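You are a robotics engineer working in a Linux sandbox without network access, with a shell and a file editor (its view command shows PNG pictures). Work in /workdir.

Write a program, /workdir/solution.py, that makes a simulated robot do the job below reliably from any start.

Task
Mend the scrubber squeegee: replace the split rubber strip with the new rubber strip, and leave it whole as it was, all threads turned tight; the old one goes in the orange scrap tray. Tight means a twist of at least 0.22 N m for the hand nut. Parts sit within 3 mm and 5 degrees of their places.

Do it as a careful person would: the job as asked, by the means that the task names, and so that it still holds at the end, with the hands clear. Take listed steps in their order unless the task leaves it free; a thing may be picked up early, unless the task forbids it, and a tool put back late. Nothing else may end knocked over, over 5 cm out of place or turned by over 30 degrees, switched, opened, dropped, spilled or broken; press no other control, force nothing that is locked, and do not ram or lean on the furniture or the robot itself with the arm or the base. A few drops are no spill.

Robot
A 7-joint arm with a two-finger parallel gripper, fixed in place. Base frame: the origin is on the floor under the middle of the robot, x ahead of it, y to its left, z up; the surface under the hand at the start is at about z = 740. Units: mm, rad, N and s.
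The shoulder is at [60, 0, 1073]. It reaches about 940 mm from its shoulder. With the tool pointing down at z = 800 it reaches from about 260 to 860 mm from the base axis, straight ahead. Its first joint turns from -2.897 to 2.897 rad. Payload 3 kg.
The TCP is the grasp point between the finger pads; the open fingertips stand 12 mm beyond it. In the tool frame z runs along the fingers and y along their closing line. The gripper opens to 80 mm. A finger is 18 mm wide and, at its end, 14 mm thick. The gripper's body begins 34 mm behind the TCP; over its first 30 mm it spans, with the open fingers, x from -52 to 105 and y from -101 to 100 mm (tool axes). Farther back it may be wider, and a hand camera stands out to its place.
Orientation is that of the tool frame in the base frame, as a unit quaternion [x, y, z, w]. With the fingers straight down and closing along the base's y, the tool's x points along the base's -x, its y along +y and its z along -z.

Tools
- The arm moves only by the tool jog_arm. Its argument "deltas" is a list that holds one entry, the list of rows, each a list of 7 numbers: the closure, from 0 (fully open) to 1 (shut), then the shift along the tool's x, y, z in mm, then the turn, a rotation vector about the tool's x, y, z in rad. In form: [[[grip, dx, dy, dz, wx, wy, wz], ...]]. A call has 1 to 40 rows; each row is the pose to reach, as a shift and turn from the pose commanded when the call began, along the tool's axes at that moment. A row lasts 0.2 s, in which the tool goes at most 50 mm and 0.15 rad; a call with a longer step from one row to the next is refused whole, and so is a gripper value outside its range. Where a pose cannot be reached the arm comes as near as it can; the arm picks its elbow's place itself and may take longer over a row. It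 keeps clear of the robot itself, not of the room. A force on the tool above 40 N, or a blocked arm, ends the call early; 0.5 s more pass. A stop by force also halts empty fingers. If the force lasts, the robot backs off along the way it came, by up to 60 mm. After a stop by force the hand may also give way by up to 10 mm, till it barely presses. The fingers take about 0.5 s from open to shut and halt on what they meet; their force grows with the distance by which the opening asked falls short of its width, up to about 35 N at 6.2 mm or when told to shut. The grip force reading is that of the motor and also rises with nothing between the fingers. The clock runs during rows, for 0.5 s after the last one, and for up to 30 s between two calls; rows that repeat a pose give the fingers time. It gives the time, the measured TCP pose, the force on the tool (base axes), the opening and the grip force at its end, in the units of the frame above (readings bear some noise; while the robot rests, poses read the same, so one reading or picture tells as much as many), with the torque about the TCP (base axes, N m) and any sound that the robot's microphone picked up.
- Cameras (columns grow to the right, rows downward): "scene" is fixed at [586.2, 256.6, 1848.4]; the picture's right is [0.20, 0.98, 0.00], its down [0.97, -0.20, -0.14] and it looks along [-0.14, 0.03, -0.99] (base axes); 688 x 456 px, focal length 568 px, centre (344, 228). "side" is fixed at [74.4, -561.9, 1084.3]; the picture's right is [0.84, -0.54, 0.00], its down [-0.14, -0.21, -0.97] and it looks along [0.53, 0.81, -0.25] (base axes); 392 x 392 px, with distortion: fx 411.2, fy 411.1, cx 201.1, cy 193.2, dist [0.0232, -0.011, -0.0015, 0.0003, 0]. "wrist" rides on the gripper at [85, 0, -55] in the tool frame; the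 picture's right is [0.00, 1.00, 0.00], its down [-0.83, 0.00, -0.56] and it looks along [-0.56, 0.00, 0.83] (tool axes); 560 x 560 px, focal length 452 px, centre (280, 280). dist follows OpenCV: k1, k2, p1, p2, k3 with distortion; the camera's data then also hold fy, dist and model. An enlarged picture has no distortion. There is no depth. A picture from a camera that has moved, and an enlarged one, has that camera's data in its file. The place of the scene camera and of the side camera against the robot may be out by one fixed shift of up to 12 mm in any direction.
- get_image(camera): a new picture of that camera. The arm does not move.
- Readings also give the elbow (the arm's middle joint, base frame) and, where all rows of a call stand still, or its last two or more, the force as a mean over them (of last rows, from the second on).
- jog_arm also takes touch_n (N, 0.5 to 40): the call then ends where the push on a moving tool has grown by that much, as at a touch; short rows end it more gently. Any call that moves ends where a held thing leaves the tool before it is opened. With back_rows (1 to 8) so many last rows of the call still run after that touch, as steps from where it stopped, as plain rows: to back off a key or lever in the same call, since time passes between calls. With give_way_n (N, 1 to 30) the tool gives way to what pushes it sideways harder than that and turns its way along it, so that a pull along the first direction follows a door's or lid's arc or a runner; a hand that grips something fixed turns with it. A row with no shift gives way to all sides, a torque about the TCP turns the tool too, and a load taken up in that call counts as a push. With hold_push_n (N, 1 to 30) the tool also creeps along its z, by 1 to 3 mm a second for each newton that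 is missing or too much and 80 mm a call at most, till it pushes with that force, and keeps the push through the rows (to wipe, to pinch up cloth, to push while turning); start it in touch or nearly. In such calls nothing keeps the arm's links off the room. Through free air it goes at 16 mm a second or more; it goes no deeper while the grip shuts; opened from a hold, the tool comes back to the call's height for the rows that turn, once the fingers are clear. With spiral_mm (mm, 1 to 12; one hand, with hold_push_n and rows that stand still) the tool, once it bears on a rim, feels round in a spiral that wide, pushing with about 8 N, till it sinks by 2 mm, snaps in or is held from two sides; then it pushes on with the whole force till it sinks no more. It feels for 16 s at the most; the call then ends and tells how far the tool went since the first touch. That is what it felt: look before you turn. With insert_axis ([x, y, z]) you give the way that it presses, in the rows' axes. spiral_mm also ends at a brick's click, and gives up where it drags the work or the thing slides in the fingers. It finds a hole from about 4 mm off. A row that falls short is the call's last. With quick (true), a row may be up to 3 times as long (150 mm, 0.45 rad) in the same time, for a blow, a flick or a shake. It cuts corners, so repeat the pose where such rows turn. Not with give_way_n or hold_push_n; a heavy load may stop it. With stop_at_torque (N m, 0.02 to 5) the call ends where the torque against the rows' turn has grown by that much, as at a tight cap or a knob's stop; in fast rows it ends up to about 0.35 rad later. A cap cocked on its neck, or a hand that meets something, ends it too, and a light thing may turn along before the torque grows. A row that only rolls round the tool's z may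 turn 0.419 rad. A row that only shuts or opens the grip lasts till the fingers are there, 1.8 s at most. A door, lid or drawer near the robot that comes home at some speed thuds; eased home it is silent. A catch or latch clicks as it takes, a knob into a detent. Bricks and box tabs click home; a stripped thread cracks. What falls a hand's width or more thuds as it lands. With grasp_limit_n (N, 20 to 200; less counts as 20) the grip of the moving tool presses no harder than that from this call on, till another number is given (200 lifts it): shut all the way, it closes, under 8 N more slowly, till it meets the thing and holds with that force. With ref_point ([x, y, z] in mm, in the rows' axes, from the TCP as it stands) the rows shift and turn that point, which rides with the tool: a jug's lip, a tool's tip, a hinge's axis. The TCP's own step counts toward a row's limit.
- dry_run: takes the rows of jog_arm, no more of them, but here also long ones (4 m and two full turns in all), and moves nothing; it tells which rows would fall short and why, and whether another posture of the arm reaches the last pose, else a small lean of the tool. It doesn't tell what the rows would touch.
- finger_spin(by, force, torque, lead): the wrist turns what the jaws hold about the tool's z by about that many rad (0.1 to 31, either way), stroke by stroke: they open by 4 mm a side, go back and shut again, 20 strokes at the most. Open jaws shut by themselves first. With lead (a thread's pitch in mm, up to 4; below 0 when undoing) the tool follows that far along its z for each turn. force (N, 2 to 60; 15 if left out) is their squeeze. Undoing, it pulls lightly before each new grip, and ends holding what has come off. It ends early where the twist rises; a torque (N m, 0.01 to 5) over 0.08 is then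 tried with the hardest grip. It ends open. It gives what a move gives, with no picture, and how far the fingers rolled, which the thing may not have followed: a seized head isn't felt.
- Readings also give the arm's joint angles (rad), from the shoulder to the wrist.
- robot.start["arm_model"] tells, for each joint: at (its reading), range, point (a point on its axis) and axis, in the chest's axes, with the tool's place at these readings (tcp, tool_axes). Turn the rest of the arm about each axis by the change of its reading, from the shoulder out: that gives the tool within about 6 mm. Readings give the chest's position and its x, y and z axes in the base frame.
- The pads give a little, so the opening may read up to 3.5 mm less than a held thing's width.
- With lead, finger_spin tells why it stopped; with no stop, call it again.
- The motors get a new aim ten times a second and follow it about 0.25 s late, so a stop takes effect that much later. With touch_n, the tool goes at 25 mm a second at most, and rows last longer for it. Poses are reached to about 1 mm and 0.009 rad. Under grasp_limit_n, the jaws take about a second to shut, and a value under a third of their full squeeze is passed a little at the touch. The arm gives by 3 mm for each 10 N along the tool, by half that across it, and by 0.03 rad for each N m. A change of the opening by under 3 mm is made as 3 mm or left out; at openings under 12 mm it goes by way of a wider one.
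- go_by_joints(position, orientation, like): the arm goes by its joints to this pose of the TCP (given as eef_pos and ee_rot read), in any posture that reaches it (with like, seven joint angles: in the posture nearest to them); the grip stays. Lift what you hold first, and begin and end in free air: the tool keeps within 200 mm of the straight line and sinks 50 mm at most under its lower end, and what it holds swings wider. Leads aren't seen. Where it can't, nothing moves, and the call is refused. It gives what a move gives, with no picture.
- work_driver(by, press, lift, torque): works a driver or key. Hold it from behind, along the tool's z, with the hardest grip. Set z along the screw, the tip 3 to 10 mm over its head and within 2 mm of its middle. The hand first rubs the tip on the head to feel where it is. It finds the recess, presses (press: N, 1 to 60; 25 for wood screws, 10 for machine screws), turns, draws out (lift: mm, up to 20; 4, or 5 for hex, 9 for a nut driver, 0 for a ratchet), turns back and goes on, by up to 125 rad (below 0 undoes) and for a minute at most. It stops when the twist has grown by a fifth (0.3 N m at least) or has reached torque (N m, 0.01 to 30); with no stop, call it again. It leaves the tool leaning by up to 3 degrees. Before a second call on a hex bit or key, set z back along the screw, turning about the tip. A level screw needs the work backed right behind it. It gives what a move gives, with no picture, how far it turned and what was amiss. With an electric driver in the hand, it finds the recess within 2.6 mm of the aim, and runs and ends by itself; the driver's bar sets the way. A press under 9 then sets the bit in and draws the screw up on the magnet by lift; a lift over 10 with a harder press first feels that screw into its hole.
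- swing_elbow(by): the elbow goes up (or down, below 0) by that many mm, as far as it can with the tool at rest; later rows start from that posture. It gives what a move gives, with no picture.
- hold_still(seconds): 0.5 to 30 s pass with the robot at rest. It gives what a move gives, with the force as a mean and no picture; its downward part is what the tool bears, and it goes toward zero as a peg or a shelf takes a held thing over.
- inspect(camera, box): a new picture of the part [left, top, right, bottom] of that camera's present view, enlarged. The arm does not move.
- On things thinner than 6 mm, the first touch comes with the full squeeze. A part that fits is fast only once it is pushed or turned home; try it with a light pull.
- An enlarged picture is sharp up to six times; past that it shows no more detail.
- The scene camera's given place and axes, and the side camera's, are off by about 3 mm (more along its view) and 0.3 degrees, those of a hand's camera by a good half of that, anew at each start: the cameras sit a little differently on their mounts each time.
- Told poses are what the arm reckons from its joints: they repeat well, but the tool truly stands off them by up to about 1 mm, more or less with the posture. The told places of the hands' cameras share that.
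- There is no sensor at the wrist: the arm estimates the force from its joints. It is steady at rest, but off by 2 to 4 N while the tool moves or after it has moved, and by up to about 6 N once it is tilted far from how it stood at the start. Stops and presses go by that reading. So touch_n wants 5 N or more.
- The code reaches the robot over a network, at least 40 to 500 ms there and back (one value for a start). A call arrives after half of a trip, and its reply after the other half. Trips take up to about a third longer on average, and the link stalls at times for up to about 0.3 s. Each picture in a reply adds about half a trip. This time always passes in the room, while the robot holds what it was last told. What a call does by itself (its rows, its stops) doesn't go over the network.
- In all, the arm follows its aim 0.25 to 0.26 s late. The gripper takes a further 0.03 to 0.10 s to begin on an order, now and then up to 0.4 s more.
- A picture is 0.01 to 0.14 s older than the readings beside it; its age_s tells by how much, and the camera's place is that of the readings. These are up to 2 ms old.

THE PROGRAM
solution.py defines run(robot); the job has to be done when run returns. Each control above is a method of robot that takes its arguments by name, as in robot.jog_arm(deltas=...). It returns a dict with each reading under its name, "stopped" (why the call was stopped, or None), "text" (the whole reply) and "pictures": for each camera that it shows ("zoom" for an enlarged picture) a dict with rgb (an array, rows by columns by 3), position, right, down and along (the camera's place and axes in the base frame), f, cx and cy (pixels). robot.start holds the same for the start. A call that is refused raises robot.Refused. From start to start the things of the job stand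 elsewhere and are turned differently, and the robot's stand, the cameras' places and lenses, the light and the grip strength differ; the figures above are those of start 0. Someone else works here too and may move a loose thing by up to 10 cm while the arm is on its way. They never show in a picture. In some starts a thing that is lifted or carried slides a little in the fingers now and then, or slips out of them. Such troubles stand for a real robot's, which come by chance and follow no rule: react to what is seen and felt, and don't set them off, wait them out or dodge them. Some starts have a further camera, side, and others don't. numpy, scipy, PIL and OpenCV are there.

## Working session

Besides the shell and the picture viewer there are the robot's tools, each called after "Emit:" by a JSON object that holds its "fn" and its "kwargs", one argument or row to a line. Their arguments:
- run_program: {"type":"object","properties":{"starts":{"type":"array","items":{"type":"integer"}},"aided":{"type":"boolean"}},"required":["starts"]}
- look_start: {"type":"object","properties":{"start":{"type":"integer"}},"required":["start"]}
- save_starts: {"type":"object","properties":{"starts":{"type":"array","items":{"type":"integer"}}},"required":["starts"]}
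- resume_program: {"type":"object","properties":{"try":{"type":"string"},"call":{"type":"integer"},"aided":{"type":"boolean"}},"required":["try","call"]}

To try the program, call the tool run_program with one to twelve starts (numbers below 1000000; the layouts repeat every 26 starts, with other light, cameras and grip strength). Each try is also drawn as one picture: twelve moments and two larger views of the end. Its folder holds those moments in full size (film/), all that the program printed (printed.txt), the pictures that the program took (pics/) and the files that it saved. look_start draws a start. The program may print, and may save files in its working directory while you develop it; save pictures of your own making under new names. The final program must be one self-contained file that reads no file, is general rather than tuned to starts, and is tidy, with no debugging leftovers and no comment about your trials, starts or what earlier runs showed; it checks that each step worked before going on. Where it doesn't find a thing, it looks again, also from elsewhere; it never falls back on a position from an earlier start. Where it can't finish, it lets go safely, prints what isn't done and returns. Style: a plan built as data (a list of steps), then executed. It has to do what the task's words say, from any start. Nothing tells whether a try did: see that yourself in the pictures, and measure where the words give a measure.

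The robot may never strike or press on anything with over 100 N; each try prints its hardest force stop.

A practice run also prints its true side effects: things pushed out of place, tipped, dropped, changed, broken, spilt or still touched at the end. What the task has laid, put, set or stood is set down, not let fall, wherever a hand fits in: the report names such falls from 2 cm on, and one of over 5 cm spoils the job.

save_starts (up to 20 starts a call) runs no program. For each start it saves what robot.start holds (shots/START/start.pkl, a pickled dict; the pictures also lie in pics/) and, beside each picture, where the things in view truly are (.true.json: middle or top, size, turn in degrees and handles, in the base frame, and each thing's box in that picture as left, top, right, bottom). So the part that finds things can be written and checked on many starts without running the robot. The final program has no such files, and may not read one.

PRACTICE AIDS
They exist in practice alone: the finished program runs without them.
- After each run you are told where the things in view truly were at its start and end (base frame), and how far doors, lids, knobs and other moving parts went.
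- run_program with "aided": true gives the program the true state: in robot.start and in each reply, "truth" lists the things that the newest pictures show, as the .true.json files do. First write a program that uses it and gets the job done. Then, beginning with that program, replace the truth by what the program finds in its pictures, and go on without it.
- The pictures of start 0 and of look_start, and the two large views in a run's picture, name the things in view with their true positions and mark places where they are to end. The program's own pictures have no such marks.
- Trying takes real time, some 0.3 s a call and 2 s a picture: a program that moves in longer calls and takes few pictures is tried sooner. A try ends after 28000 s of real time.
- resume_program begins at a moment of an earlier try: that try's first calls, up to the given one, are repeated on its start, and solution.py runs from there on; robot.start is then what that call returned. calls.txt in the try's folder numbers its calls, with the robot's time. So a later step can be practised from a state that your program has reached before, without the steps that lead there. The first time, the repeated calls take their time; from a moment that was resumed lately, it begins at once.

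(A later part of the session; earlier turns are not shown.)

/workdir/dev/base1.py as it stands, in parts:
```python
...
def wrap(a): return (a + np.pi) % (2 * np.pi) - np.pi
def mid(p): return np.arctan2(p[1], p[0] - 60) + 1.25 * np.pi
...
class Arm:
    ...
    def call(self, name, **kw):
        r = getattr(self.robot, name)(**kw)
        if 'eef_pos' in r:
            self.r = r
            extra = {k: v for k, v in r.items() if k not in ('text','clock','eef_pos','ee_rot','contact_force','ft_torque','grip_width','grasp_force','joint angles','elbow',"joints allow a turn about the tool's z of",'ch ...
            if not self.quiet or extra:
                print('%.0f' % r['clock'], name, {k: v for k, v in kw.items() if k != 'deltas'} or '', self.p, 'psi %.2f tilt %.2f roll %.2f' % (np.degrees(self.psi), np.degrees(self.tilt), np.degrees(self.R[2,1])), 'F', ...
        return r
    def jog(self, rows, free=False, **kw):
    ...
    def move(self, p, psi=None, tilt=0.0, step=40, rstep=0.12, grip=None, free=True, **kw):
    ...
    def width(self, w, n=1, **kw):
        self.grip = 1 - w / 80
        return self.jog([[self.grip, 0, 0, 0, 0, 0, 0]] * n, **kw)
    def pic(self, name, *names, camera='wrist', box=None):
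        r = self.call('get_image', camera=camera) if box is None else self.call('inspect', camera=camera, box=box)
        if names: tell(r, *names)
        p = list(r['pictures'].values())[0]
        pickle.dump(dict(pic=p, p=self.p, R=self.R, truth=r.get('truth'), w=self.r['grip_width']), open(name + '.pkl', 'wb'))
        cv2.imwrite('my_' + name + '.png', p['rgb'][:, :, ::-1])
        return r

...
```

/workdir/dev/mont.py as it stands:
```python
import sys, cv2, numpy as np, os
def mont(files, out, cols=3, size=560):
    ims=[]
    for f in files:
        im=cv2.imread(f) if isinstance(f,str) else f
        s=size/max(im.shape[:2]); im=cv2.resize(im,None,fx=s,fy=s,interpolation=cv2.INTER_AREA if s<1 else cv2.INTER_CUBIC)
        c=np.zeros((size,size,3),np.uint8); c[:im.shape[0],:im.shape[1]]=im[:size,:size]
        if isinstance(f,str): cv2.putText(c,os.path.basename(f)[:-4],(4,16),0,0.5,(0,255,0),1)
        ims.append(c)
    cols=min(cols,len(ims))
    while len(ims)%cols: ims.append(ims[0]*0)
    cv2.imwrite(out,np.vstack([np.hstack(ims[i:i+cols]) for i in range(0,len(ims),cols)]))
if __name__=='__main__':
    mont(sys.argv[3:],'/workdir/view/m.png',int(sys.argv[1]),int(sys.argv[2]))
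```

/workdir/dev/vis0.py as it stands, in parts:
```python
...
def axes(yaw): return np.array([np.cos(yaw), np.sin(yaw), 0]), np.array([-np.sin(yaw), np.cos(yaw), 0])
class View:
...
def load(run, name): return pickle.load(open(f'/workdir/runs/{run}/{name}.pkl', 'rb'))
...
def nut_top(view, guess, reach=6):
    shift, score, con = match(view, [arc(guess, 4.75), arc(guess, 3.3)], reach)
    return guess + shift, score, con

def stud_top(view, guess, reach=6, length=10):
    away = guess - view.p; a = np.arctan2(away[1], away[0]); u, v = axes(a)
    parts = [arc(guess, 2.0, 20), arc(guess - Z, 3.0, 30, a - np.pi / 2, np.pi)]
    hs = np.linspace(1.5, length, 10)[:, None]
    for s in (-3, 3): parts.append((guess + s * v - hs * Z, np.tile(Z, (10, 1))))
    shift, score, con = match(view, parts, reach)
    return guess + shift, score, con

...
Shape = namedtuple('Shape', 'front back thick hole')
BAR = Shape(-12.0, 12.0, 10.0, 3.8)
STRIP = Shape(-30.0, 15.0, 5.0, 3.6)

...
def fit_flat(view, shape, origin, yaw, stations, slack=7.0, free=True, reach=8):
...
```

View /workdir/view/m.png

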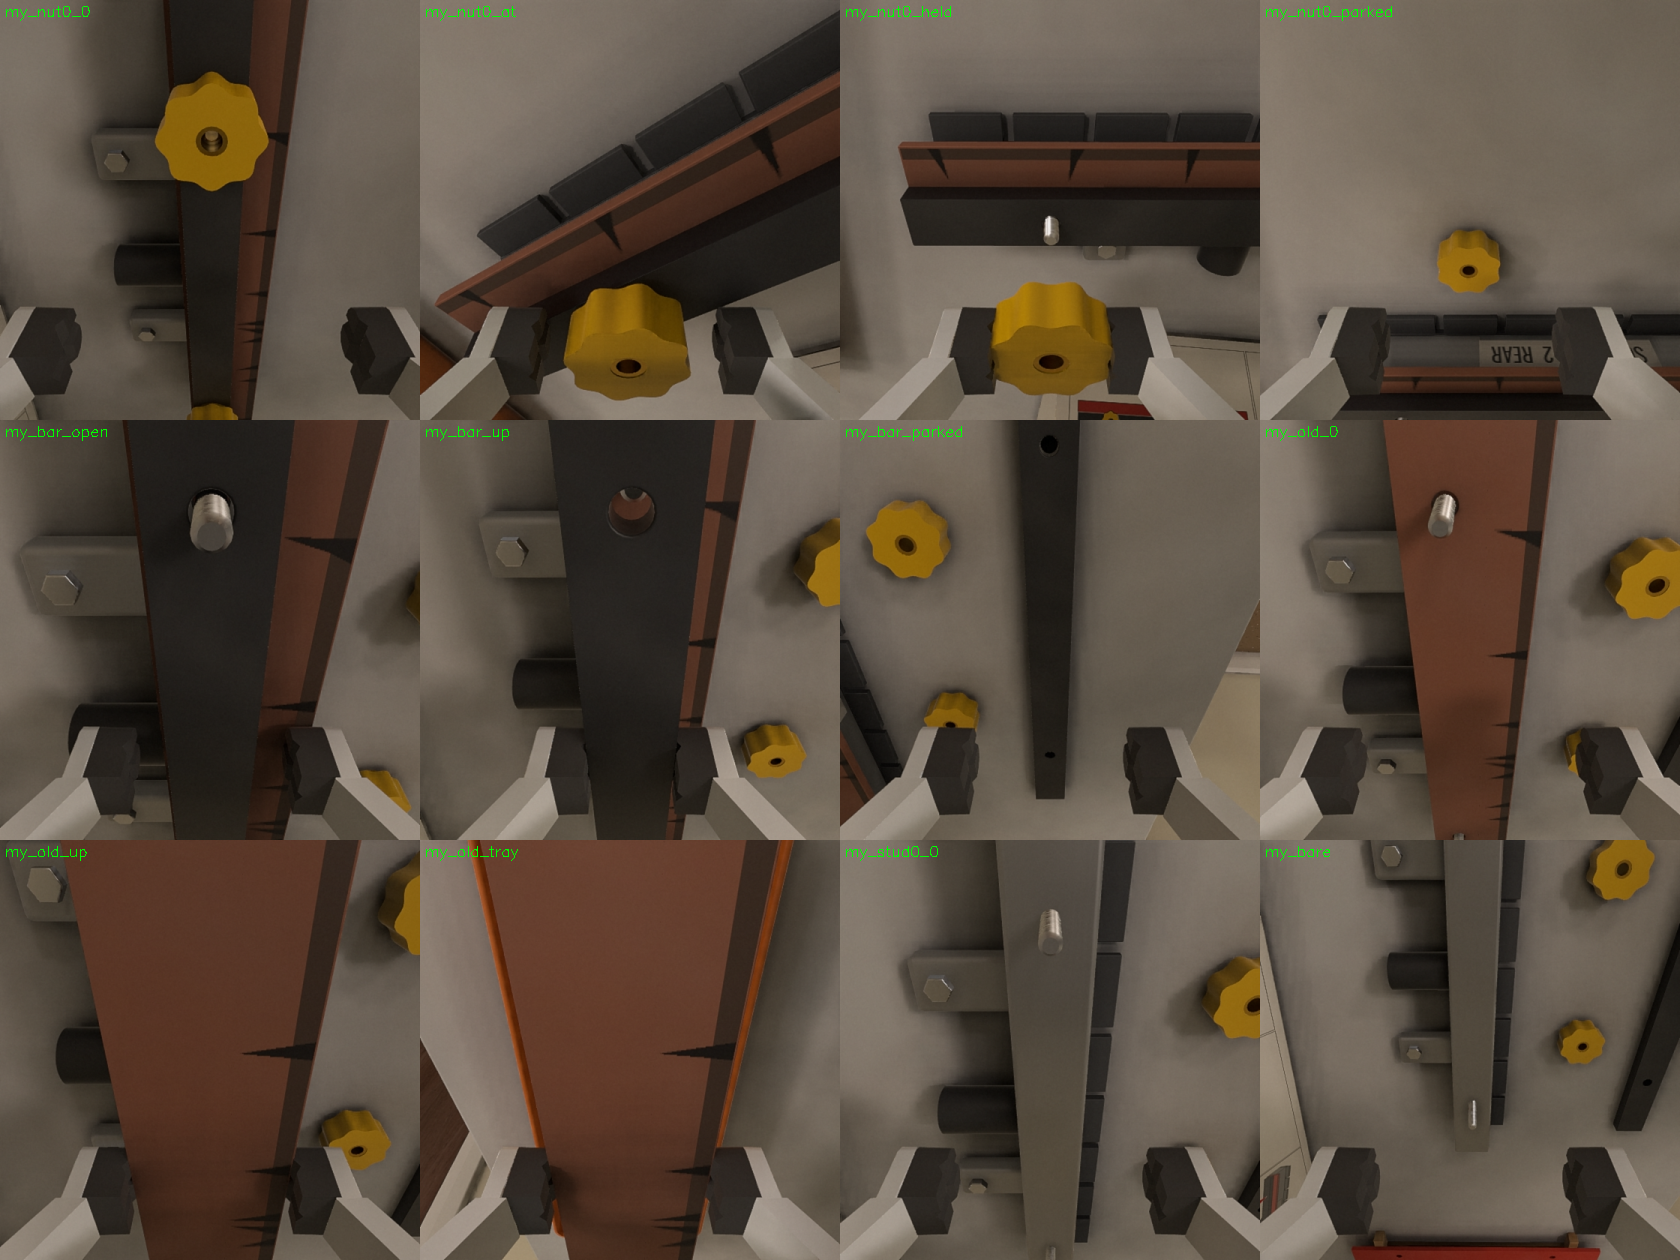

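```bash
cd /workdir; python3 -c "
import json
for t in json.load(open('shots/0/pics/000_scene.true.json'))['things']: print(t)
" 2>&1 | head -30; cat dev/t4.py dev/t5.py; grep -n "T " runs/009_start0/printed.txt | tail -40 | head -30
```

```text
{'name': 'scrubber squeegee', 'centre': [533.0, 234.0, 771.0], 'size': [320.0, 88.0, 62.0], 'yaw': -86.0, 'tilt': 0, 'foot_top_z': [740.0, 802.0], 'box': [246, 255, 408, 314]}
{'name': 'new rubber strip', 'centre': [486.0, 626.0, 756.0], 'size': [320.0, 45.0, 5.0], 'yaw': -177.0, 'tilt': 0, 'foot_top_z': [754.0, 759.0], 'box': [485, 135, 558, 298]}
{'name': 'clamp bar', 'centre': [519.0, 233.0, 786.0], 'size': [320.0, 24.0, 10.0], 'yaw': -86.0, 'tilt': 0, 'foot_top_z': [781.0, 791.0], 'box': [240, 243, 409, 302]}
{'name': 'hand nut', 'centre': [512.0, 332.0, 799.0], 'size': [34.0, 34.0, 17.0], 'yaw': -86.0, 'tilt': 0, 'foot_top_z': [791.0, 808.0], 'box': [368, 248, 386, 266]}
{'name': 'hand nut', 'centre': [526.0, 133.0, 799.0], 'size': [34.0, 34.0, 17.0], 'yaw': -86.0, 'tilt': 0, 'foot_top_z': [791.0, 808.0], 'box': [262, 278, 281, 296]}
{'name': 'split rubber strip', 'centre': [511.0, 232.0, 778.0], 'size': [320.0, 45.0, 5.0], 'yaw': -86.0, 'tilt': 0, 'foot_top_z': [776.0, 781.0], 'box': [238, 234, 409, 304]}
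{'name': 'orange scrap tray', 'top': [524.0, -58.0, 744.0], 'size': [102.0, 352.0], 'yaw': -96.0}
from vis0 import *
import json
r='009_start0'; yaw=np.radians(-86); u,v=axes(yaw); c=np.array([519,232.6,0])
m=np.array([-0.22,-0.28,1.22,0.18e-3,-0.69e-3,1.03e-3])
def show(n,o): print(n,o[0],'yaw %.2f pitch %.2f'%(np.degrees(o[1]),np.degrees(o[2])),o[3],'sd %.3f holeoff %.2f score %.2f con %.1f'%o[4:])
for n in ['bar_up','bar_side','bar_down']:
    d=load(r,n); V=View(d['pic'],m); R=d['R']; y=np.arctan2(R[1,0],R[0,0])
    o=fit_flat(V,BAR,d['p']-30*R[:,0]-3*Z,y,np.arange(46,112,2.)); show(n,o); print('   in tool',R.T@(o[0]-d['p']),np.degrees(o[1]-y))
d=load(r,'bar_parked'); V=View(d['pic'],m); show('parked',fit_flat(V,BAR,np.array([372,221,750.]),yaw,np.arange(-140,112,4.)))
for n in ['old_grip','old_up','old_tray']:
    d=load(r,n); V=View(d['pic'],m); R=d['R']; y=np.arctan2(R[1,0],R[0,0])
    o=fit_flat(V,STRIP,d['p']-7.5*R[:,1]-5.5*Z,y,np.arange(16,82,2.)); show(n,o); print('   in tool',R.T@(o[0]-d['p']),np.degrees(o[1]-y))
pic=json.load(open('../runs/004_start0/pics/023_wrist.json')); pic['rgb']=cv2.imread('../runs/004_start0/pics/023_wrist.png')[:,:,::-1]
V=View(pic,m); y=np.radians(-177); uu,vv=axes(y)
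for h in (3.3,3.4,3.5,3.6,3.7,3.8):
    o=fit_flat(V,STRIP._replace(hole=h),np.array([486,626,759.])+7.5*vv,y,np.arange(-60,112,3.)); show('new %.1f'%h,o)
for h in (3.6,3.7,3.8,3.9):
    d=load(r,'bar_up'); V=View(d['pic'],m); R=d['R']; y=np.arctan2(R[1,0],R[0,0])
    o=fit_flat(V,BAR._replace(hole=h),d['p']-30*R[:,0]-3*Z,y,np.arange(46,112,2.)); show('bar %.1f'%h,o)
from vis0 import *
import json
from mont import mont
r='009_start0'
m=np.array([-0.22,-0.28,1.22,0.18e-3,-0.69e-3,1.03e-3])
a=np.arctan2(85,125); M=np.array([[0,1,0],[-np.cos(a),0,-np.sin(a)],[-np.sin(a),0,np.cos(a)]]).T
def tool(pic):
    V=View(pic); R=V.R@M.T; return V.p-R@[85,0,-55],R
def show(n,o): print(n,o[0],'yaw %.2f pitch %.2f'%(np.degrees(o[1]),np.degrees(o[2])),'sd %.3f holeoff %.2f score %.2f con %.1f'%o[4:])
pic=json.load(open('../runs/004_start0/pics/023_wrist.json')); pic['rgb']=cv2.imread('../runs/004_start0/pics/023_wrist.png')[:,:,::-1]
V=View(pic,m); y=np.radians(-177); uu,vv=axes(y)
for h in (3.8,3.9,4.0,4.1,4.2):
    o=fit_flat(V,STRIP._replace(hole=h),np.array([486,626,759.])+7.5*vv,y,np.arange(-60,112,3.)); show('new %.1f'%h,o)
ims=[grid(V.rectify(o[0]+100*axes(o[1])[0],o[1],10,10,1/30),30)]
for h in (3.9,4.0,4.1,4.2):
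  for n in ('bar_up','bar_side','bar_down'):
    d=load(r,n); V=View(d['pic'],m); p,R=tool(d['pic']); y=np.arctan2(R[1,0],R[0,0])
    o=fit_flat(V,BAR._replace(hole=h),d['p']-30*R[:,0]-3*Z,y,np.arange(46,112,2.)); show('bar %.1f'%h,o); print('     ',R.T@(o[0]-p),np.degrees(o[1]-y),p-d['p'])
ims.append(grid(V.rectify(o[0]+100*axes(o[1])[0],o[1],10,10,1/30),30))
for n in ('nut0_held','nut1_held','nut0_up'):
    d=load(r,n); V=View(d['pic'],m); p,R=tool(d['pic']); P,s,c=nut_top(V,p+2*Z); print(n,R.T@(P-p),s,c)
ims.append(grid(V.rectify(P,0,20,20,1/15),15))
mont(ims,'../view/m.png',3,601)
87:294 jog_arm  [550.6 204.9 824.1] psi 273.97 tilt 0.16 roll 0.01 F [-1.0, -0.5, -0.9] T [0.04, -0.23, 0.16] w 23.6 35.1 q37 -0.01 -1.25 
88:      T clamp bar [549.0, 236.0, 816.0] -86.0 0 [811.0, 821.0]
89:297 jog_arm  [371.6 191.3 830.1] psi 273.97 tilt -0.08 roll -0.08 F [-0.3, 0.5, -0.8] T [0.02, -0.15, -0.02] w 23.6 34.9 q37 0.054 -1.079 
90:298 jog_arm  [372.  192.5 764.9] psi 273.97 tilt -0.08 roll -0.08 F [-1.7, -1.2, 0.4] T [0.11, -0.24, 0.13] w 23.6 34.5 q37 0.012 -1.026 
91:301 jog_arm {'touch_n': 6} [371.7 192.7 753.4] psi 274.13 tilt 0.00 roll 0.00 F [-2.2, -0.3, 0.0] T [-0.06, -0.21, 0.1] w 23.6 35.4 q37 0.005 -1.023 {'stopped': "stopped in row 8: the force on the tool changed by as much as was asked; the commanded pose now lies on the row's line, as far along as the tool got", 'stopped in row 8': "the force on the tool changed by as much as was asked; the commanded pose now lies on the row's line, as far along as the tool got"}
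93:302 jog_arm  [371.8 192.5 753.9] psi 273.97 tilt 0.16 roll 0.01 F [-1.8, -1.0, -1.7] T [0.2, -0.24, -0.16] w 23.6 35.0 q37 0.003 -1.023 
94:303 jog_arm  [371.9 192.5 753.9] psi 273.97 tilt -0.08 roll -0.08 F [-1.6, -1.0, -0.7] T [0.25, -0.21, -0.15] w 44.6 0.1 q37 0.003 -1.023 {'mean force': [-1.7, -0.97, -0.98]}
95:      T clamp bar [370.0, 223.0, 745.0] -86.0 0 [740.0, 750.0]
96:305 jog_arm  [371.6 192.1 850. ] psi 273.97 tilt -0.25 roll 0.07 F [-1.5, -0.7, 0.5] T [-0.16, -0.24, -0.1] w 44.6 0.0 q37 0.105 -1.108 
97:      T clamp bar [370.0, 223.0, 745.0] -86.0 0 [740.0, 750.0]
98:307 jog_arm  [514.2 191.4 829.7] psi 273.97 tilt -0.17 roll 0.32 F [-1.7, 0.3, 0.2] T [-0.01, -0.38, -0.01] w 64.5 0.1 q37 0.045 -1.229 
99:309 jog_arm  [511.4 231.8 786.3] psi 273.89 tilt 0.16 roll 0.01 F [0.1, -1.0, 0.1] T [0.11, -0.09, -0.1] w 64.5 0.1 q37 0.04 -1.122 
100:311 jog_arm  [511.3 231.9 786.6] psi 273.97 tilt 0.01 roll -0.16 F [-0.4, -0.7, 0.0] T [-0.05, -0.17, -0.02] w 44.3 35.3 q37 0.042 -1.126 {'mean force': [-0.18, -0.69, 0.33]}
101:      T scrubber squeegee [533.0, 234.0, 771.0] -86.0 0 [740.0, 802.0]
102:      T split rubber strip [512.0, 233.0, 779.0] -86.0 1 [776.0, 782.0]
103:315 jog_arm {'touch_n': 10} [511.  232.  821.2] psi 273.97 tilt 0.01 roll -0.16 F [-1.6, -0.6, -1.1] T [0.02, -0.35, -0.23] w 44.3 35.0 q37 0.056 -1.131 
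104:      T scrubber squeegee [533.0, 234.0, 771.0] -86.0 0 [740.0, 802.0]
105:      T split rubber strip [511.0, 233.0, 813.0] -86.0 1 [811.0, 816.0]
106:317 jog_arm  [511.1 232.  852.1] psi 273.97 tilt 0.01 roll -0.16 F [-1.5, -0.1, -0.4] T [0.08, -0.3, 0.03] w 44.3 34.7 q37 0.065 -1.138 
107:321 jog_arm  [524.4 -57.8 849.3] psi 174.15 tilt 0.35 roll 0.10 F [-0.3, 0.6, -0.9] T [-0.16, -0.05, -0.03] w 44.3 35.2 q37 -0.319 -0.129 
108:      T split rubber strip [525.0, -58.0, 842.0] 174.0 1 [839.0, 845.0]
109:323 jog_arm  [524.2 -58.2 799.3] psi 173.93 tilt 0.12 roll 0.11 F [-1.2, -1.5, 0.4] T [0.02, -0.15, 0.04] w 44.3 35.2 q37 -0.283 -0.234 
110:      T split rubber strip [525.0, -58.0, 792.0] 174.0 1 [789.0, 794.0]
111:325 jog_arm  [523.8 -57.5 770. ] psi 173.81 tilt 0.01 roll 0.11 F [-1.2, 0.3, -1.3] T [-0.11, -0.03, -0.12] w 44.3 35.3 q37 -0.222 -0.274 
112:328 jog_arm {'touch_n': 6} [524.  -58.1 756.2] psi 173.81 tilt 0.11 roll -0.01 F [-1.7, -0.1, 0.6] T [0.02, -0.07, -0.03] w 44.3 35.4 q37 -0.194 -0.291 {'stopped': "stopped in row 10: the force on the tool changed by as much as was asked; the commanded pose now lies on the row's line, as far along as the tool got", 'stopped in row 10': "the force on the tool changed by as much as was asked; the commanded pose now lies on the row's line, as far along as the tool got"}
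114:329 jog_arm  [524.  -58.1 756.2] psi 173.81 tilt 0.11 roll -0.01 F [-1.6, -0.2, 0.5] T [0.02, -0.15, -0.09] w 56.4 0.1 q37 -0.195 -0.29 {'mean force': [-1.47, -0.15, 0.6]}
115:      T split rubber strip [525.0, -57.0, 746.0] 174.0 0 [744.0, 749.0]
116:331 jog_arm  [523.  -58.1 900. ] psi 174.16 tilt 0.00 roll 0.00 F [-1.0, -0.8, -0.5] T [0.17, -0.1, -0.04] w 56.4 0.2 q37 -0.408 -0.054 
117:      T split rubber strip [525.0, -57.0, 746.0] 174.0 0 [744.0, 749.0]
118:      T orange scrap tray [524.0, -56.0, 744.0] -96.0 None None
```

```bash
cd /workdir/dev; sed -i 's/BAR = Shape(-12.0, 12.0, 10.0, 3.8)/BAR = Shape(-12.0, 12.0, 10.0, 3.9)/; s/STRIP = Shape(-30.0, 15.0, 5.0, 3.6)/STRIP = Shape(-30.0, 15.0, 5.0, 3.9)/' vis0.py
cat > exp7.py <<'EOF'
MOUNT = np.array([-0.22,-0.28,1.22,0.18e-3,-0.69e-3,1.03e-3])
_a=np.arctan2(85,125); CM=np.array([[0,1,0],[-np.cos(_a),0,-np.sin(_a)],[-np.sin(_a),0,np.cos(_a)]]).T
def tool(pic):
    V=View(pic); R=V.R@CM.T; return V.p-R@[85,0,-55],R
def shot(a, name, *names):
    r = a.pic(name, *names); pic = list(r['pictures'].values())[0]
    return View(pic, MOUNT), *tool(pic)
def heading(R): return np.arctan2(R[0, 1], -R[1, 1])
def show(n,o): print('    ', n,o[0],'yaw %.2f pitch %.2f'%(np.degrees(o[1]),np.degrees(o[2])),o[3],'sd %.3f holeoff %.2f score %.2f con %.1f'%o[4:])
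def studs(a, c, yaw, tag):
    u, v = axes(yaw); S = []
    for k, s in enumerate((-100, 100)):
        a.move(c + (s - 60) * u + 835 * Z, yaw); V, p, R = shot(a, f'{tag}_stud{k}', 'scrubber')
        P, sc, con = stud_top(V, c + s * u + 802 * Z); print('    stud', P, sc, con); S.append(P)
    print('    spacing', np.linalg.norm(S[1] - S[0]))
    d = S[1] - S[0]
    return (S[0] + S[1]) / 2 * [1, 1, 0], np.arctan2(d[1], d[0])
def lay(a, shape, name, origin, yaw0, zgrip, c, yaw, ztop):
    mid_ = (shape.front + shape.back) / 2; w = shape.back - shape.front
    u, v = axes(yaw0)
    a.move(origin * [1, 1, 0] + 30 * u + mid_ * v + 850 * Z, yaw0, grip=1 - (w + 20) / 80)
    V, p, R = shot(a, name + '_look', name)
    o = fit_flat(V, shape, origin, yaw0, np.arange(-60, 112, 3.), free=False); show('look', o)
    origin, yaw0 = o[:2]; u, v = axes(yaw0)
    a.move(origin * [1, 1, 0] + 30 * u + mid_ * v + (zgrip + 20) * Z, yaw0)
    a.move(origin * [1, 1, 0] + 30 * u + mid_ * v + zgrip * Z, yaw0, step=5, touch_n=8)
    a.width(0); shot(a, name + '_grip', name)
    zg = a.p[2]; dz = origin[2] - zg
    a.move(a.ap + 30 * Z, step=5); a.move(a.ap * [1, 1, 0] + 850 * Z)
    u, v = axes(yaw)
    a.move(c + 30 * u + mid_ * v + 850 * Z, yaw)
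    goal = c + 30 * u + mid_ * v + (802 + 5 + shape.thick - dz) * Z; psi = yaw
    for i in range(6):
        a.move(goal, psi)
        V, p, R = shot(a, f'{name}_hover{i}', name)
        o = fit_flat(V, shape, p - 30 * R[:, 0] + mid_ * R[:, 1] + dz * Z, heading(R), np.arange(46, 112, 2.)); show('held', o)
        print('     in tool', R.T @ (o[0] - p), np.degrees(wrap(o[1] - heading(R))), 'p-eef', p - a.p)
        e = (c - o[0]) * [1, 1, 0]; ey = wrap(yaw - o[1])
        worst = max(np.linalg.norm(e + s * ey * v) for s in (-100, 100)); print('     err', e, np.degrees(ey), worst)
        if worst < 0.5: break
        goal = a.ap + e + 30 * ey * v; psi = a.want + ey
    a.jog([[1, 0, 0, 2 * j, 0, 0, 0] for j in range(1, 21)], touch_n=6)
    V, p, R = shot(a, f'{name}_on', name, 'scrubber'); print('    expected z', ztop - dz, p)
    o = fit_flat(V, shape, p - 30 * R[:, 0] + mid_ * R[:, 1] + dz * Z, heading(R), np.arange(46, 112, 2.)); show('on', o)
    a.width(w + 14); a.move(a.ap * [1, 1, 0] + 840 * Z); shot(a, name + '_done', name, 'scrubber')
def run(robot):
    a = Arm(robot)
    c = np.array([519., 233.3, 0]); yaw = np.radians(-86)
    c, yaw = studs(a, c, yaw, 'a')
    y = np.radians(-177)
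    lay(a, STRIP, 'new', np.array([486, 626, 759.]) + 7.5 * axes(y)[1], y, 764, c, yaw, 781)
    c, yaw = studs(a, c, yaw, 'b')
    lay(a, BAR, 'bar', np.array([370, 223, 750.]), np.radians(-86), 754, c, yaw, 791)
    c, yaw = studs(a, c, yaw, 'c')
    print(c, np.degrees(yaw))
    a.move(a.ap + 20 * Z)
EOF
cat base1.py vis0.py exp7.py > ../solution.py
```

```text
(no output)
```

Emit:
{"fn": "resume_program", "kwargs": {
  "try": "009_start0",
  "call": 159,
  "aided": true
}}

```text
start 0: the program ran to its end; ended at 429 s after 61 calls; force stops 0; side effects: none; picture: runs/010_start0/film.png
truly, at the start (base frame, mm): scrubber squeegee middle [533.0, 234.0, 771.0], turned -86.0 degrees; new rubber strip middle [486.0, 626.0, 756.0], turned -177.0 degrees; clamp bar middle [519.0, 233.0, 786.0], turned -86.0 degrees; hand nut middle [512.0, 332.0, 799.0], turned -86.0 degrees; hand nut middle [526.0, 133.0, 799.0], turned -86.0 degrees; split rubber strip middle [511.0, 232.0, 778.0], turned -86.0 degrees; orange scrap tray top [524.0, -58.0, 744.0], turned -96.0 degrees
truly, at the end (base frame, mm): scrubber squeegee middle [533.0, 234.0, 771.0], turned -86.0 degrees; new rubber strip middle [511.0, 233.0, 778.0], turned -86.0 degrees; clamp bar middle [520.0, 234.0, 786.0], turned -86.0 degrees; hand nut middle [430.0, 287.0, 748.0], turned 116.0 degrees; hand nut middle [438.0, 166.0, 748.0], turned 116.0 degrees; split rubber strip middle [525.0, -57.0, 746.0], turned 174.0 degrees; orange scrap tray top [524.0, -56.0, 744.0], turned -96.0 degrees; scrap tray middle [524.0, -56.0, 755.0], turned -96.0 degrees; squeegee leaflet middle [763.0, 353.0, 873.0], turned -94.0 degrees; strip rest middle [486.0, 629.0, 747.0], turned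 -177.0 degrees
13 
      T clamp bar [519.0, 234.0, 812.0] -86.0 1 [807.0, 818.0]
     held [519.54 234.18 817.77] yaw -85.93 pitch -0.05 (np.int64(26), np.int64(21), 26) sd 0.035 holeoff 0.06 score 0.93 con 9.8
     in tool [-29.78  -0.09   3.94] -0.039305012402099736 p-eef [0.45 0.37 0.19]
     err [-0.43 -0.7  -0.  ] -0.1645553018771428 1.0092075282742399
418 jog_arm {'touch_n': 6} [521.3 204.2 795.1] psi 273.97 tilt -0.07 roll -0.25 F [0.0, -0.4, 1.3] T [-0.08, -0.05, -0.07] w 23.6 34.8 q37 0.007 -1.216 {'stopped': "stopped in row 15: the force on the tool changed by as much as was asked; the commanded pose now lies on the row's line, as far along as the tool got", 'stopped in row 15': "the force on the tool changed by as much as was asked; the commanded pose now lies on the row's line, as far along as the tool got"}
       aim err [ 0.38  0.2  13.86] [ 0.15 -0.14  0.05]
      T scrubber squeegee [533.0, 234.0, 771.0] -86.0 0 [740.0, 802.0]
      T clamp bar [519.0, 234.0, 786.0] -86.0 0 [781.0, 791.0]
    expected z 795.0999951098762 [521.81 204.58 795.43]
     on [519.74 234.4  792.27] yaw -85.89 pitch 0.74 (np.int64(26), np.int64(22), 26) sd 0.054 holeoff -0.19 score 0.68 con 5.7
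420 jog_arm  [521.2 204.3 795.1] psi 274.13 tilt 0.01 roll -0.32 F [-0.8, -0.3, 1.4] T [-0.03, -0.15, -0.08] w 38.4 0.0 q37 0.007 -1.216 {'mean force': [-0.79, -0.25, 1.45]}
421 jog_arm  [520.8 203.7 840.1] psi 273.56 tilt 0.16 roll 0.17 F [-0.6, -0.9, -1.2] T [0.1, -0.09, -0.08] w 38.4 0.1 q37 0.012 -1.206 
      T scrubber squeegee [533.0, 234.0, 771.0] -86.0 0 [740.0, 802.0]
      T clamp bar [520.0, 234.0, 786.0] -86.0 0 [781.0, 791.0]
424 jog_arm  [508.5 391.9 835. ] psi 273.97 tilt -0.08 roll 0.08 F [-0.9, -0.2, 0.7] T [0.13, -0.32, 0.05] w 38.4 0.1 q37 0.089 -0.876 
       aim err [ 0.29 -1.21  0.  ] [0.08 0.08 0.06]
      T scrubber squeegee [533.0, 234.0, 771.0] -86.0 0 [740.0, 802.0]
    stud [512.12 333.13 802.  ] 1.207812427913227 9.335492734232789
427 jog_arm  [521.1 194.8 835.4] psi 273.97 tilt -0.08 roll 0.08 F [-0.3, -1.0, 0.2] T [0.19, -0.11, -0.1] w 38.4 0.0 q37 0.023 -1.232 
       aim err [-0.74  1.23  0.4 ] [0.08 0.08 0.06]
      T scrubber squeegee [533.0, 234.0, 771.0] -86.0 0 [740.0, 802.0]
    stud [525.62 133.97 802.  ] 1.1047599448882874 8.421260537345377
    spacing 199.6127278916771
[518.87 233.55   0.  ] -86.11942312382492
429 jog_arm  [521.  194.8 854.8] psi 273.97 tilt -0.08 roll 0.08 F [-0.7, -0.4, -0.4] T [0.07, -0.08, -0.14] w 38.4 0.0 q37 0.028 -1.234
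```

```bash
cd /workdir; cut -c1-190 runs/010_start0/printed.txt | grep -v "^4[0-9][0-9] \|^3[0-9][0-9] \|aim err" | head -90; python3 dev/mont.py 4 420 runs/010_start0/my_{new_look,new_grip,new_hover0,new_on,bar_look,bar_hover0,bar_on,c_stud1}.png
```

```text
      T scrubber squeegee [533.0, 234.0, 771.0] -86.0 0 [740.0, 802.0]
    stud [512.18 333.24 802.  ] 0.6580260901196867 5.968717687254995
      T scrubber squeegee [533.0, 234.0, 771.0] -86.0 0 [740.0, 802.0]
    stud [525.8  133.92 802.  ] 0.7239376466338263 5.564170727632971
    spacing 199.77703470506816
      T new rubber strip [486.0, 626.0, 756.0] -177.0 0 [754.0, 759.0]
     look [487.19 619.27 759.  ] yaw -176.40 pitch 0.00 (np.int64(51), np.int64(52), 53) sd 0.082 holeoff 0.35 score 1.12 con 12.0
      T new rubber strip [486.0, 627.0, 756.0] -177.0 0 [754.0, 759.0]
      T new rubber strip [512.0, 233.0, 810.0] -86.0 0 [807.0, 813.0]
     held [519.83 233.56 812.85] yaw -86.23 pitch 0.16 (np.int64(26), np.int64(26), 26) sd 0.013 holeoff -0.05 score 0.91 con 11.4
     in tool [-29.22  -7.84   4.59] -0.41256067807621327 p-eef [ 0.63  0.45 -0.16]
     err [-0.84  0.02 -0.  ] 0.13425087322116366 1.07148843537922
      T new rubber strip [511.0, 233.0, 810.0] -86.0 0 [807.0, 813.0]
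     held [518.66 233.77 812.63] yaw -86.24 pitch 0.13 (np.int64(26), np.int64(26), 26) sd 0.000 holeoff -0.05 score 0.89 con 11.2
     in tool [-29.22  -7.83   4.62] -0.40228845754723214 p-eef [-0.54  0.65 -0.25]
     err [ 0.33 -0.19 -0.  ] 0.14422112415268715 0.6061543566040727
      T new rubber strip [512.0, 233.0, 810.0] -86.0 0 [807.0, 813.0]
     held [519.86 233.55 812.52] yaw -86.24 pitch 0.13 (np.int64(26), np.int64(26), 26) sd 0.000 holeoff -0.01 score 0.91 con 11.3
     in tool [-29.22  -7.85   4.6 ] -0.41187289941284777 p-eef [0.25 0.44 0.43]
     err [-0.87  0.03 -0.  ] 0.14553354468056065 1.1224304039335997
      T new rubber strip [511.0, 233.0, 811.0] -86.0 0 [808.0, 814.0]
     held [518.94 233.76 813.3 ] yaw -86.22 pitch 0.12 (np.int64(26), np.int64(26), 26) sd 0.000 holeoff -0.05 score 0.90 con 11.2
     in tool [-29.23  -7.83   4.63] -0.39607871672404255 p-eef [0.45 0.34 0.14]
     err [ 0.05 -0.18 -0.  ] 0.1276191158410349 0.3214127698169951
      T scrubber squeegee [533.0, 234.0, 771.0] -86.0 0 [740.0, 802.0]
      T new rubber strip [511.0, 233.0, 781.0] -86.0 0 [778.0, 784.0]
    expected z 785.8027659839736 [513.28 203.96 788.56]
     on [518.93 234.31 784.1 ] yaw -86.21 pitch 0.28 (np.int64(26), np.int64(26), 26) sd 0.013 holeoff -0.21 score 0.72 con 6.1
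      T scrubber squeegee [533.0, 234.0, 771.0] -86.0 0 [740.0, 802.0]
      T new rubber strip [511.0, 233.0, 778.0] -86.0 0 [776.0, 781.0]
      T scrubber squeegee [533.0, 234.0, 771.0] -86.0 0 [740.0, 802.0]
    stud [512.3  333.23 802.  ] 1.019450027489914 7.826425714658606
      T scrubber squeegee [533.0, 234.0, 771.0] -86.0 0 [740.0, 802.0]
    stud [525.92 133.73 802.  ] 0.9781470527084888 7.410607904229963
    spacing 199.96009296712393
      T clamp bar [370.0, 223.0, 745.0] -86.0 0 [740.0, 750.0]
     look [370.12 223.61 750.  ] yaw -85.92 pitch 0.00 (np.int64(51), np.int64(40), 53) sd 0.107 holeoff 0.04 score 0.94 con 9.4
      T clamp bar [370.0, 223.0, 745.0] -86.0 0 [740.0, 750.0]
      T clamp bar [520.0, 234.0, 812.0] -86.0 0 [807.0, 817.0]
     held [519.84 234.59 817.62] yaw -85.85 pitch 0.16 (np.int64(26), np.int64(22), 26) sd 0.037 holeoff 0.03 score 0.92 con 9.7
     in tool [-29.81   0.     4.04] 0.02923567094378715 p-eef [ 0.29 -0.05  0.72]
     err [-0.73 -1.11 -0.  ] -0.23835329321127702 1.6180902687697052
      T clamp bar [518.0, 233.0, 812.0] -86.0 0 [807.0, 817.0]
     held [518.54 233.46 817.32] yaw -85.85 pitch 0.23 (np.int64(26), np.int64(20), 26) sd 0.036 holeoff -0.02 score 0.91 con 9.6
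     in tool [-29.77  -0.     3.96] 0.031666497632456075 p-eef [0.58 0.56 0.03]
     err [ 0.57  0.02 -0.  ] -0.24170737431588457 0.9948038940353154
      T clamp bar [519.0, 233.0, 812.0] -86.0 0 [807.0, 818.0]
     held [519.71 233.18 817.82] yaw -86.41 pitch 0.11 (np.int64(26), np.int64(23), 26) sd 0.033 holeoff 0.07 score 0.95 con 9.7
     in tool [-29.77  -0.05   3.97] -0.01924371926351857 p-eef [0.44 0.36 0.16]
     err [-0.6  0.3 -0. ] 0.3129982753849207 1.1745003547621313
      T clamp bar [519.0, 233.0, 812.0] -86.0 0 [807.0, 817.0]
     held [518.55 233.28 817.5 ] yaw -86.40 pitch 0.10 (np.int64(26), np.int64(21), 26) sd 0.029 holeoff 0.07 score 0.92 con 9.8
     in tool [-29.77  -0.04   3.98] -0.01871656596905505 p-eef [0.4  0.16 0.36]
     err [ 0.56  0.2  -0.  ] 0.3060437630551516 1.1140087089925346
      T clamp bar [519.0, 233.0, 812.0] -86.0 1 [806.0, 817.0]
     held [519.2  233.17 816.92] yaw -85.90 pitch -0.15 (np.int64(26), np.int64(22), 26) sd 0.035 holeoff 0.06 score 0.94 con 9.6
     in tool [-29.79  -0.07   4.09] -0.026427376920962777 p-eef [0.55 0.37 0.19]
     err [-0.09  0.31 -0.  ] -0.19102965854286533 0.5120047526906958
      T clamp bar [519.0, 234.0, 812.0] -86.0 1 [807.0, 818.0]
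     held [519.54 234.18 817.77] yaw -85.93 pitch -0.05 (np.int64(26), np.int64(21), 26) sd 0.035 holeoff 0.06 score 0.93 con 9.8
     in tool [-29.78  -0.09   3.94] -0.039305012402099736 p-eef [0.45 0.37 0.19]
     err [-0.43 -0.7  -0.  ] -0.1645553018771428 1.0092075282742399
      T scrubber squeegee [533.0, 234.0, 771.0] -86.0 0 [740.0, 802.0]
      T clamp bar [519.0, 234.0, 786.0] -86.0 0 [781.0, 791.0]
    expected z 795.0999951098762 [521.81 204.58 795.43]
     on [519.74 234.4  792.27] yaw -85.89 pitch 0.74 (np.int64(26), np.int64(22), 26) sd 0.054 holeoff -0.19 score 0.68 con 5.7
      T scrubber squeegee [533.0, 234.0, 771.0] -86.0 0 [740.0, 802.0]
      T clamp bar [520.0, 234.0, 786.0] -86.0 0 [781.0, 791.0]
      T scrubber squeegee [533.0, 234.0, 771.0] -86.0 0 [740.0, 802.0]
    stud [512.12 333.13 802.  ] 1.207812427913227 9.335492734232789
      T scrubber squeegee [533.0, 234.0, 771.0] -86.0 0 [740.0, 802.0]
    stud [525.62 133.97 802.  ] 1.1047599448882874 8.421260537345377
    spacing 199.6127278916771
[518.87 233.55   0.  ] -86.11942312382492
```

View /workdir/view/m.png

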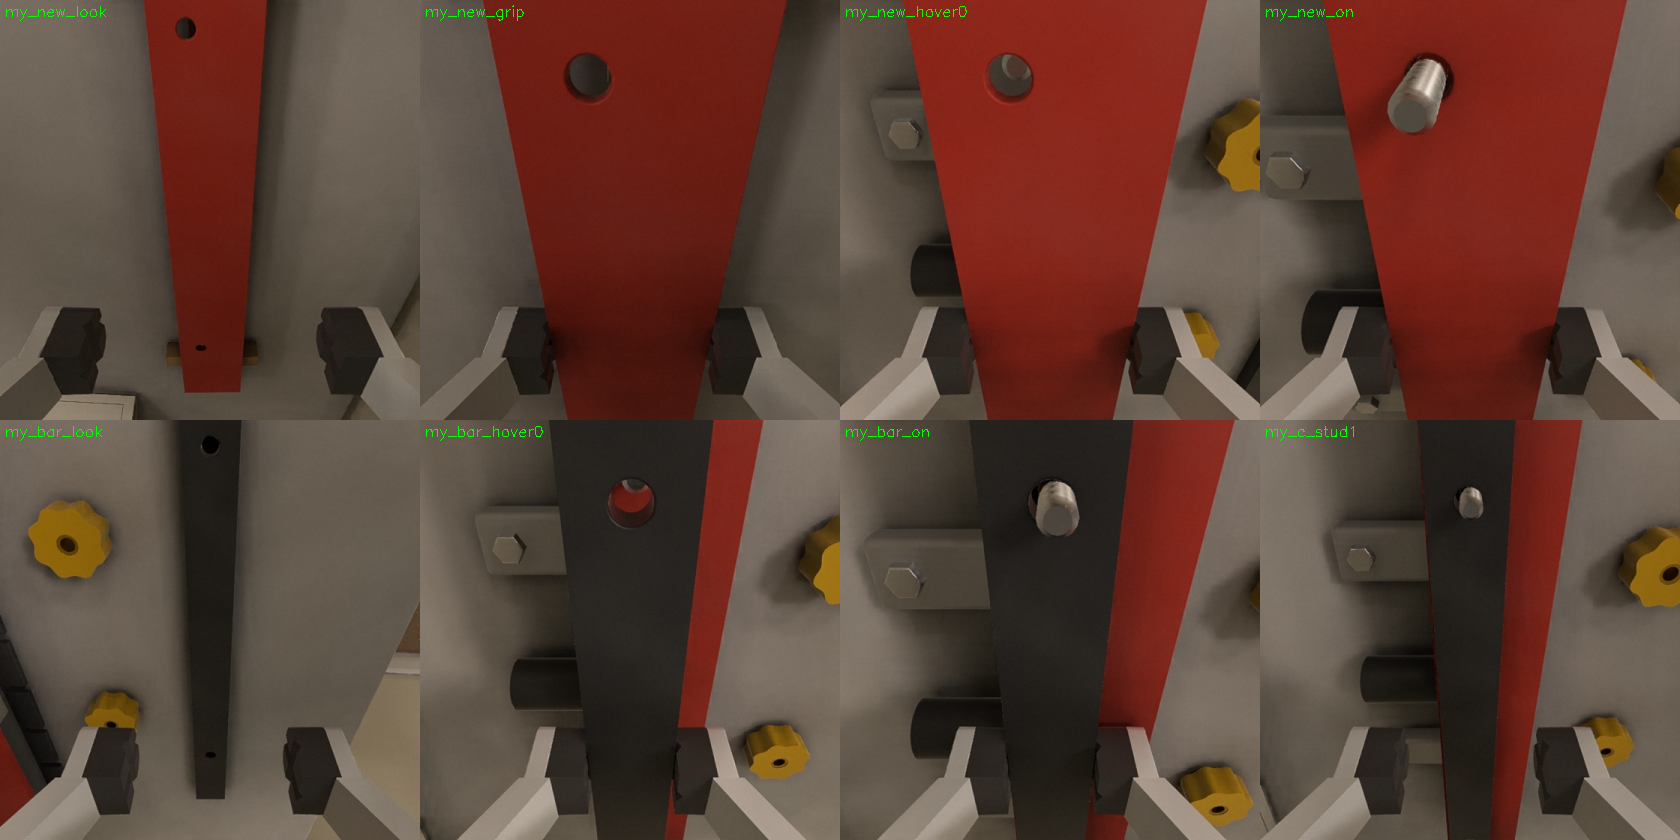

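```bash
cd /workdir/dev; tail -3 ../runs/010_start0/calls.txt; python3 - <<'EOF'
s=open('exp7.py').read()
open('exp7lib.py','w').write(s[:s.index('def run(robot)')])
EOF
cat > exp8.py <<'EOF'
def run(robot):
    a = Arm(robot)
    c = np.array([518.87, 233.55, 0]); yaw = np.radians(-86.1); u, v = axes(yaw)
    S = np.array([525.7, 133.85, 802])
    N = np.array([438, 166, 757.]); psi = yaw - np.pi / 2
    a.move(N - 55 * axes(psi)[0] + 90 * Z, psi, grip=1 - 50 / 80)
    a.move(N - 55 * axes(psi)[0] + 60 * Z, psi)
    V, p, R = shot(a, 'n_look', 'nut'); N, sc, con = nut_top(V, N); print('   nut', N, sc, con)
    a.move(N + 25 * Z); a.move(N - 2.5 * Z, step=5, touch_n=8); a.width(0); zg = a.p[2]
    V, p, R = shot(a, 'n_grip', 'nut'); dz = 757 - p[2]
    P, sc, con = nut_top(V, p + dz * Z); print('   held', R.T @ (P - p), P, sc, con)
    a.move(a.ap * [1, 1, 0] + 850 * Z)
    psi = mid(S) + np.pi / 2
    a.move(S * [1, 1, 0] + 850 * Z, psi)
    goal = S + (17 + 4 - dz) * Z
    for i in range(6):
        a.move(goal, psi)
        V, p, R = shot(a, f'n_hover{i}', 'nut')
        P, sc, con = nut_top(V, p + dz * Z); e = (S - P) * [1, 1, 0]; print('   held', R.T @ (P - p), P, sc, con, 'err', e)
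        if np.linalg.norm(e) < 0.5: break
        goal = a.ap + 0.7 * e
    a.jog([[1, 0, 0, 1.5 * j, 0, 0, 0] for j in range(1, 16)], touch_n=6)
    V, p, R = shot(a, 'n_on', 'nut', 'scrubber'); print('   nut top', p + dz * Z)
    g0 = 1 - 46 / 80
    r = a.jog([[1, 0, 0, 0.5 * j / 8, 0, 0, np.pi * j / 8] for j in range(1, 9)], stop_at_torque=0.3)
    for i in range(16):
        a.jog([[g0, 0, 0, 0, 0, 0, 0]] + [[g0, 0, 0, 0, 0, 0, -np.pi * j / 8] for j in range(1, 9)] + [[1, 0, 0, 0, 0, 0, -np.pi]])
        r = a.jog([[1, 0, 0, 0.5 * j / 8, 0, 0, np.pi * j / 8] for j in range(1, 9)], stop_at_torque=0.3)
        if i % 3 == 0 or r['stopped']: shot(a, f'n_turn{i}', 'nut', 'scrubber')
        if r['stopped']: break
    a.call('hold_still', seconds=1)
    a.width(46); a.move(a.ap + 30 * Z, a.psi); shot(a, 'n_done', 'nut', 'scrubber')
EOF
cat base1.py vis0.py exp7lib.py exp8.py > ../solution.py
```

```text
218 427.0 s jog_arm
219 427.4 s get_image
220 428.6 s jog_arm
```

Emit:
{"fn": "resume_program", "kwargs": {
  "try": "010_start0",
  "call": 220,
  "aided": true
}}

```text
start 0: the program ran to its end; ended at 468 s after 25 calls; force stops 0; side effects: none; picture: runs/011_start0/film.png
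truly, at the start (base frame, mm): scrubber squeegee middle [533.0, 234.0, 771.0], turned -86.0 degrees; new rubber strip middle [486.0, 626.0, 756.0], turned -177.0 degrees; clamp bar middle [519.0, 233.0, 786.0], turned -86.0 degrees; hand nut middle [512.0, 332.0, 799.0], turned -86.0 degrees; hand nut middle [526.0, 133.0, 799.0], turned -86.0 degrees; split rubber strip middle [511.0, 232.0, 778.0], turned -86.0 degrees; orange scrap tray top [524.0, -58.0, 744.0], turned -96.0 degrees
truly, at the end (base frame, mm): scrubber squeegee middle [532.0, 234.0, 771.0], turned -86.0 degrees; new rubber strip middle [511.0, 233.0, 778.0], turned -87.0 degrees; clamp bar middle [519.0, 234.0, 786.0], turned -86.0 degrees; hand nut middle [430.0, 287.0, 748.0], turned 116.0 degrees; hand nut middle [525.0, 133.0, 805.0], turned 153.0 degrees; split rubber strip middle [525.0, -57.0, 746.0], turned 174.0 degrees; orange scrap tray top [524.0, -56.0, 744.0], turned -96.0 degrees; scrap tray middle [524.0, -56.0, 755.0], turned -96.0 degrees; squeegee leaflet middle [763.0, 353.0, 873.0], turned -94.0 degrees
pped in row 9': "the force on the tool changed by as much as was asked; the commanded pose now lies on the row's line, as far along as the tool got"}
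       aim err [-0.42 -0.26 12.72] [0.14 0.08 0.  ]
      T scrubber squeegee [533.0, 234.0, 771.0] -86.0 0 [740.0, 802.0]
      T hand nut [430.0, 287.0, 748.0] 116.0 0 [740.0, 757.0]
      T hand nut [525.0, 133.0, 805.0] -97.0 0 [797.0, 814.0]
   nut top [524.47 134.09 813.75]
456 jog_arm {'stop_at_torque': 0.3} [524.9 134.3 811.5] psi 277.70 tilt -0.08 roll -0.09 F [-1.1, 0.5, -0.4] T [0.01, -0.26, 0.0] w 31.0 34.2 q37 -0.131 -1.511 {'stopped': 'stopped in row 3: the torque grew by the amount asked; the commanded pose is now the measured one', 'stopped in row 3': 'the torque grew by the amount asked; the commanded pose is now the measured one'}
       aim err [0.8 0.6 0.5] [ -0.02  -0.34 126.67]
460 jog_arm  [525.1 134.7 812.2] psi 94.78 tilt 0.07 roll 0.25 F [-0.8, -0.8, -1.3] T [0.2, -0.08, -0.16] w 45.9 0.1 q37 1.353 -3.646 {'out of reach, approached as far as the arm can': 'row 9 (row 9: joint 7 at its end (1 is at the shoulder); short by 0.0 mm and 0.052 rad)'}
462 jog_arm {'stop_at_torque': 0.3} [525.6 133.7 810.8] psi 399.73 tilt 0.03 roll 0.25 F [-1.0, 0.2, 2.9] T [-0.02, -0.22, -0.03] w 31.0 34.5 q37 1.342 -2.684 {'stopped': 'stopped in row 3: the torque grew by the amount asked; the commanded pose is now the measured one', 'stopped in row 3': 'the torque grew by the amount asked; the commanded pose is now the measured one'}
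       aim err [ 0.7 -0.6 -0.2] [ -0.43   0.03 122.03]
      T scrubber squeegee [532.0, 234.0, 771.0] -86.0 0 [740.0, 802.0]
      T hand nut [430.0, 287.0, 748.0] 116.0 0 [740.0, 757.0]
      T hand nut [525.0, 133.0, 805.0] 153.0 0 [797.0, 814.0]
464 hold_still {'seconds': 1} [525.6 133.7 810.8] psi 399.62 tilt 0.03 roll 0.25 F [-1.0, 0.0, 0.9] T [-0.12, -0.13, 0.03] w 31.0 35.4 q37 1.342 -2.684 {'mean force': [-0.88, -0.08, 0.92]}
466 jog_arm  [526.3 132.6 810.8] psi 399.62 tilt 0.03 roll 0.25 F [-0.7, 0.4, 0.5] T [-0.08, -0.14, -0.03] w 45.9 0.0 q37 1.342 -2.688 {'mean force': [-0.77, 0.16, 0.8]}
467 jog_arm  [525.4 132.4 841.4] psi 399.62 tilt 0.07 roll 0.15 F [-0.7, -0.8, -0.1] T [0.21, -0.2, 0.03] w 45.9 0.0 q37 1.41 -2.702 
       aim err [-0.2 -1.3  0.6] [-0.07 -0.15  0.  ]
      T scrubber squeegee [532.0, 234.0, 771.0] -86.0 0 [740.0, 802.0]
      T hand nut [430.0, 287.0, 748.0] 116.0 0 [740.0, 757.0]
      T hand nut [525.0, 133.0, 805.0] 153.0 0 [797.0, 814.0]
```

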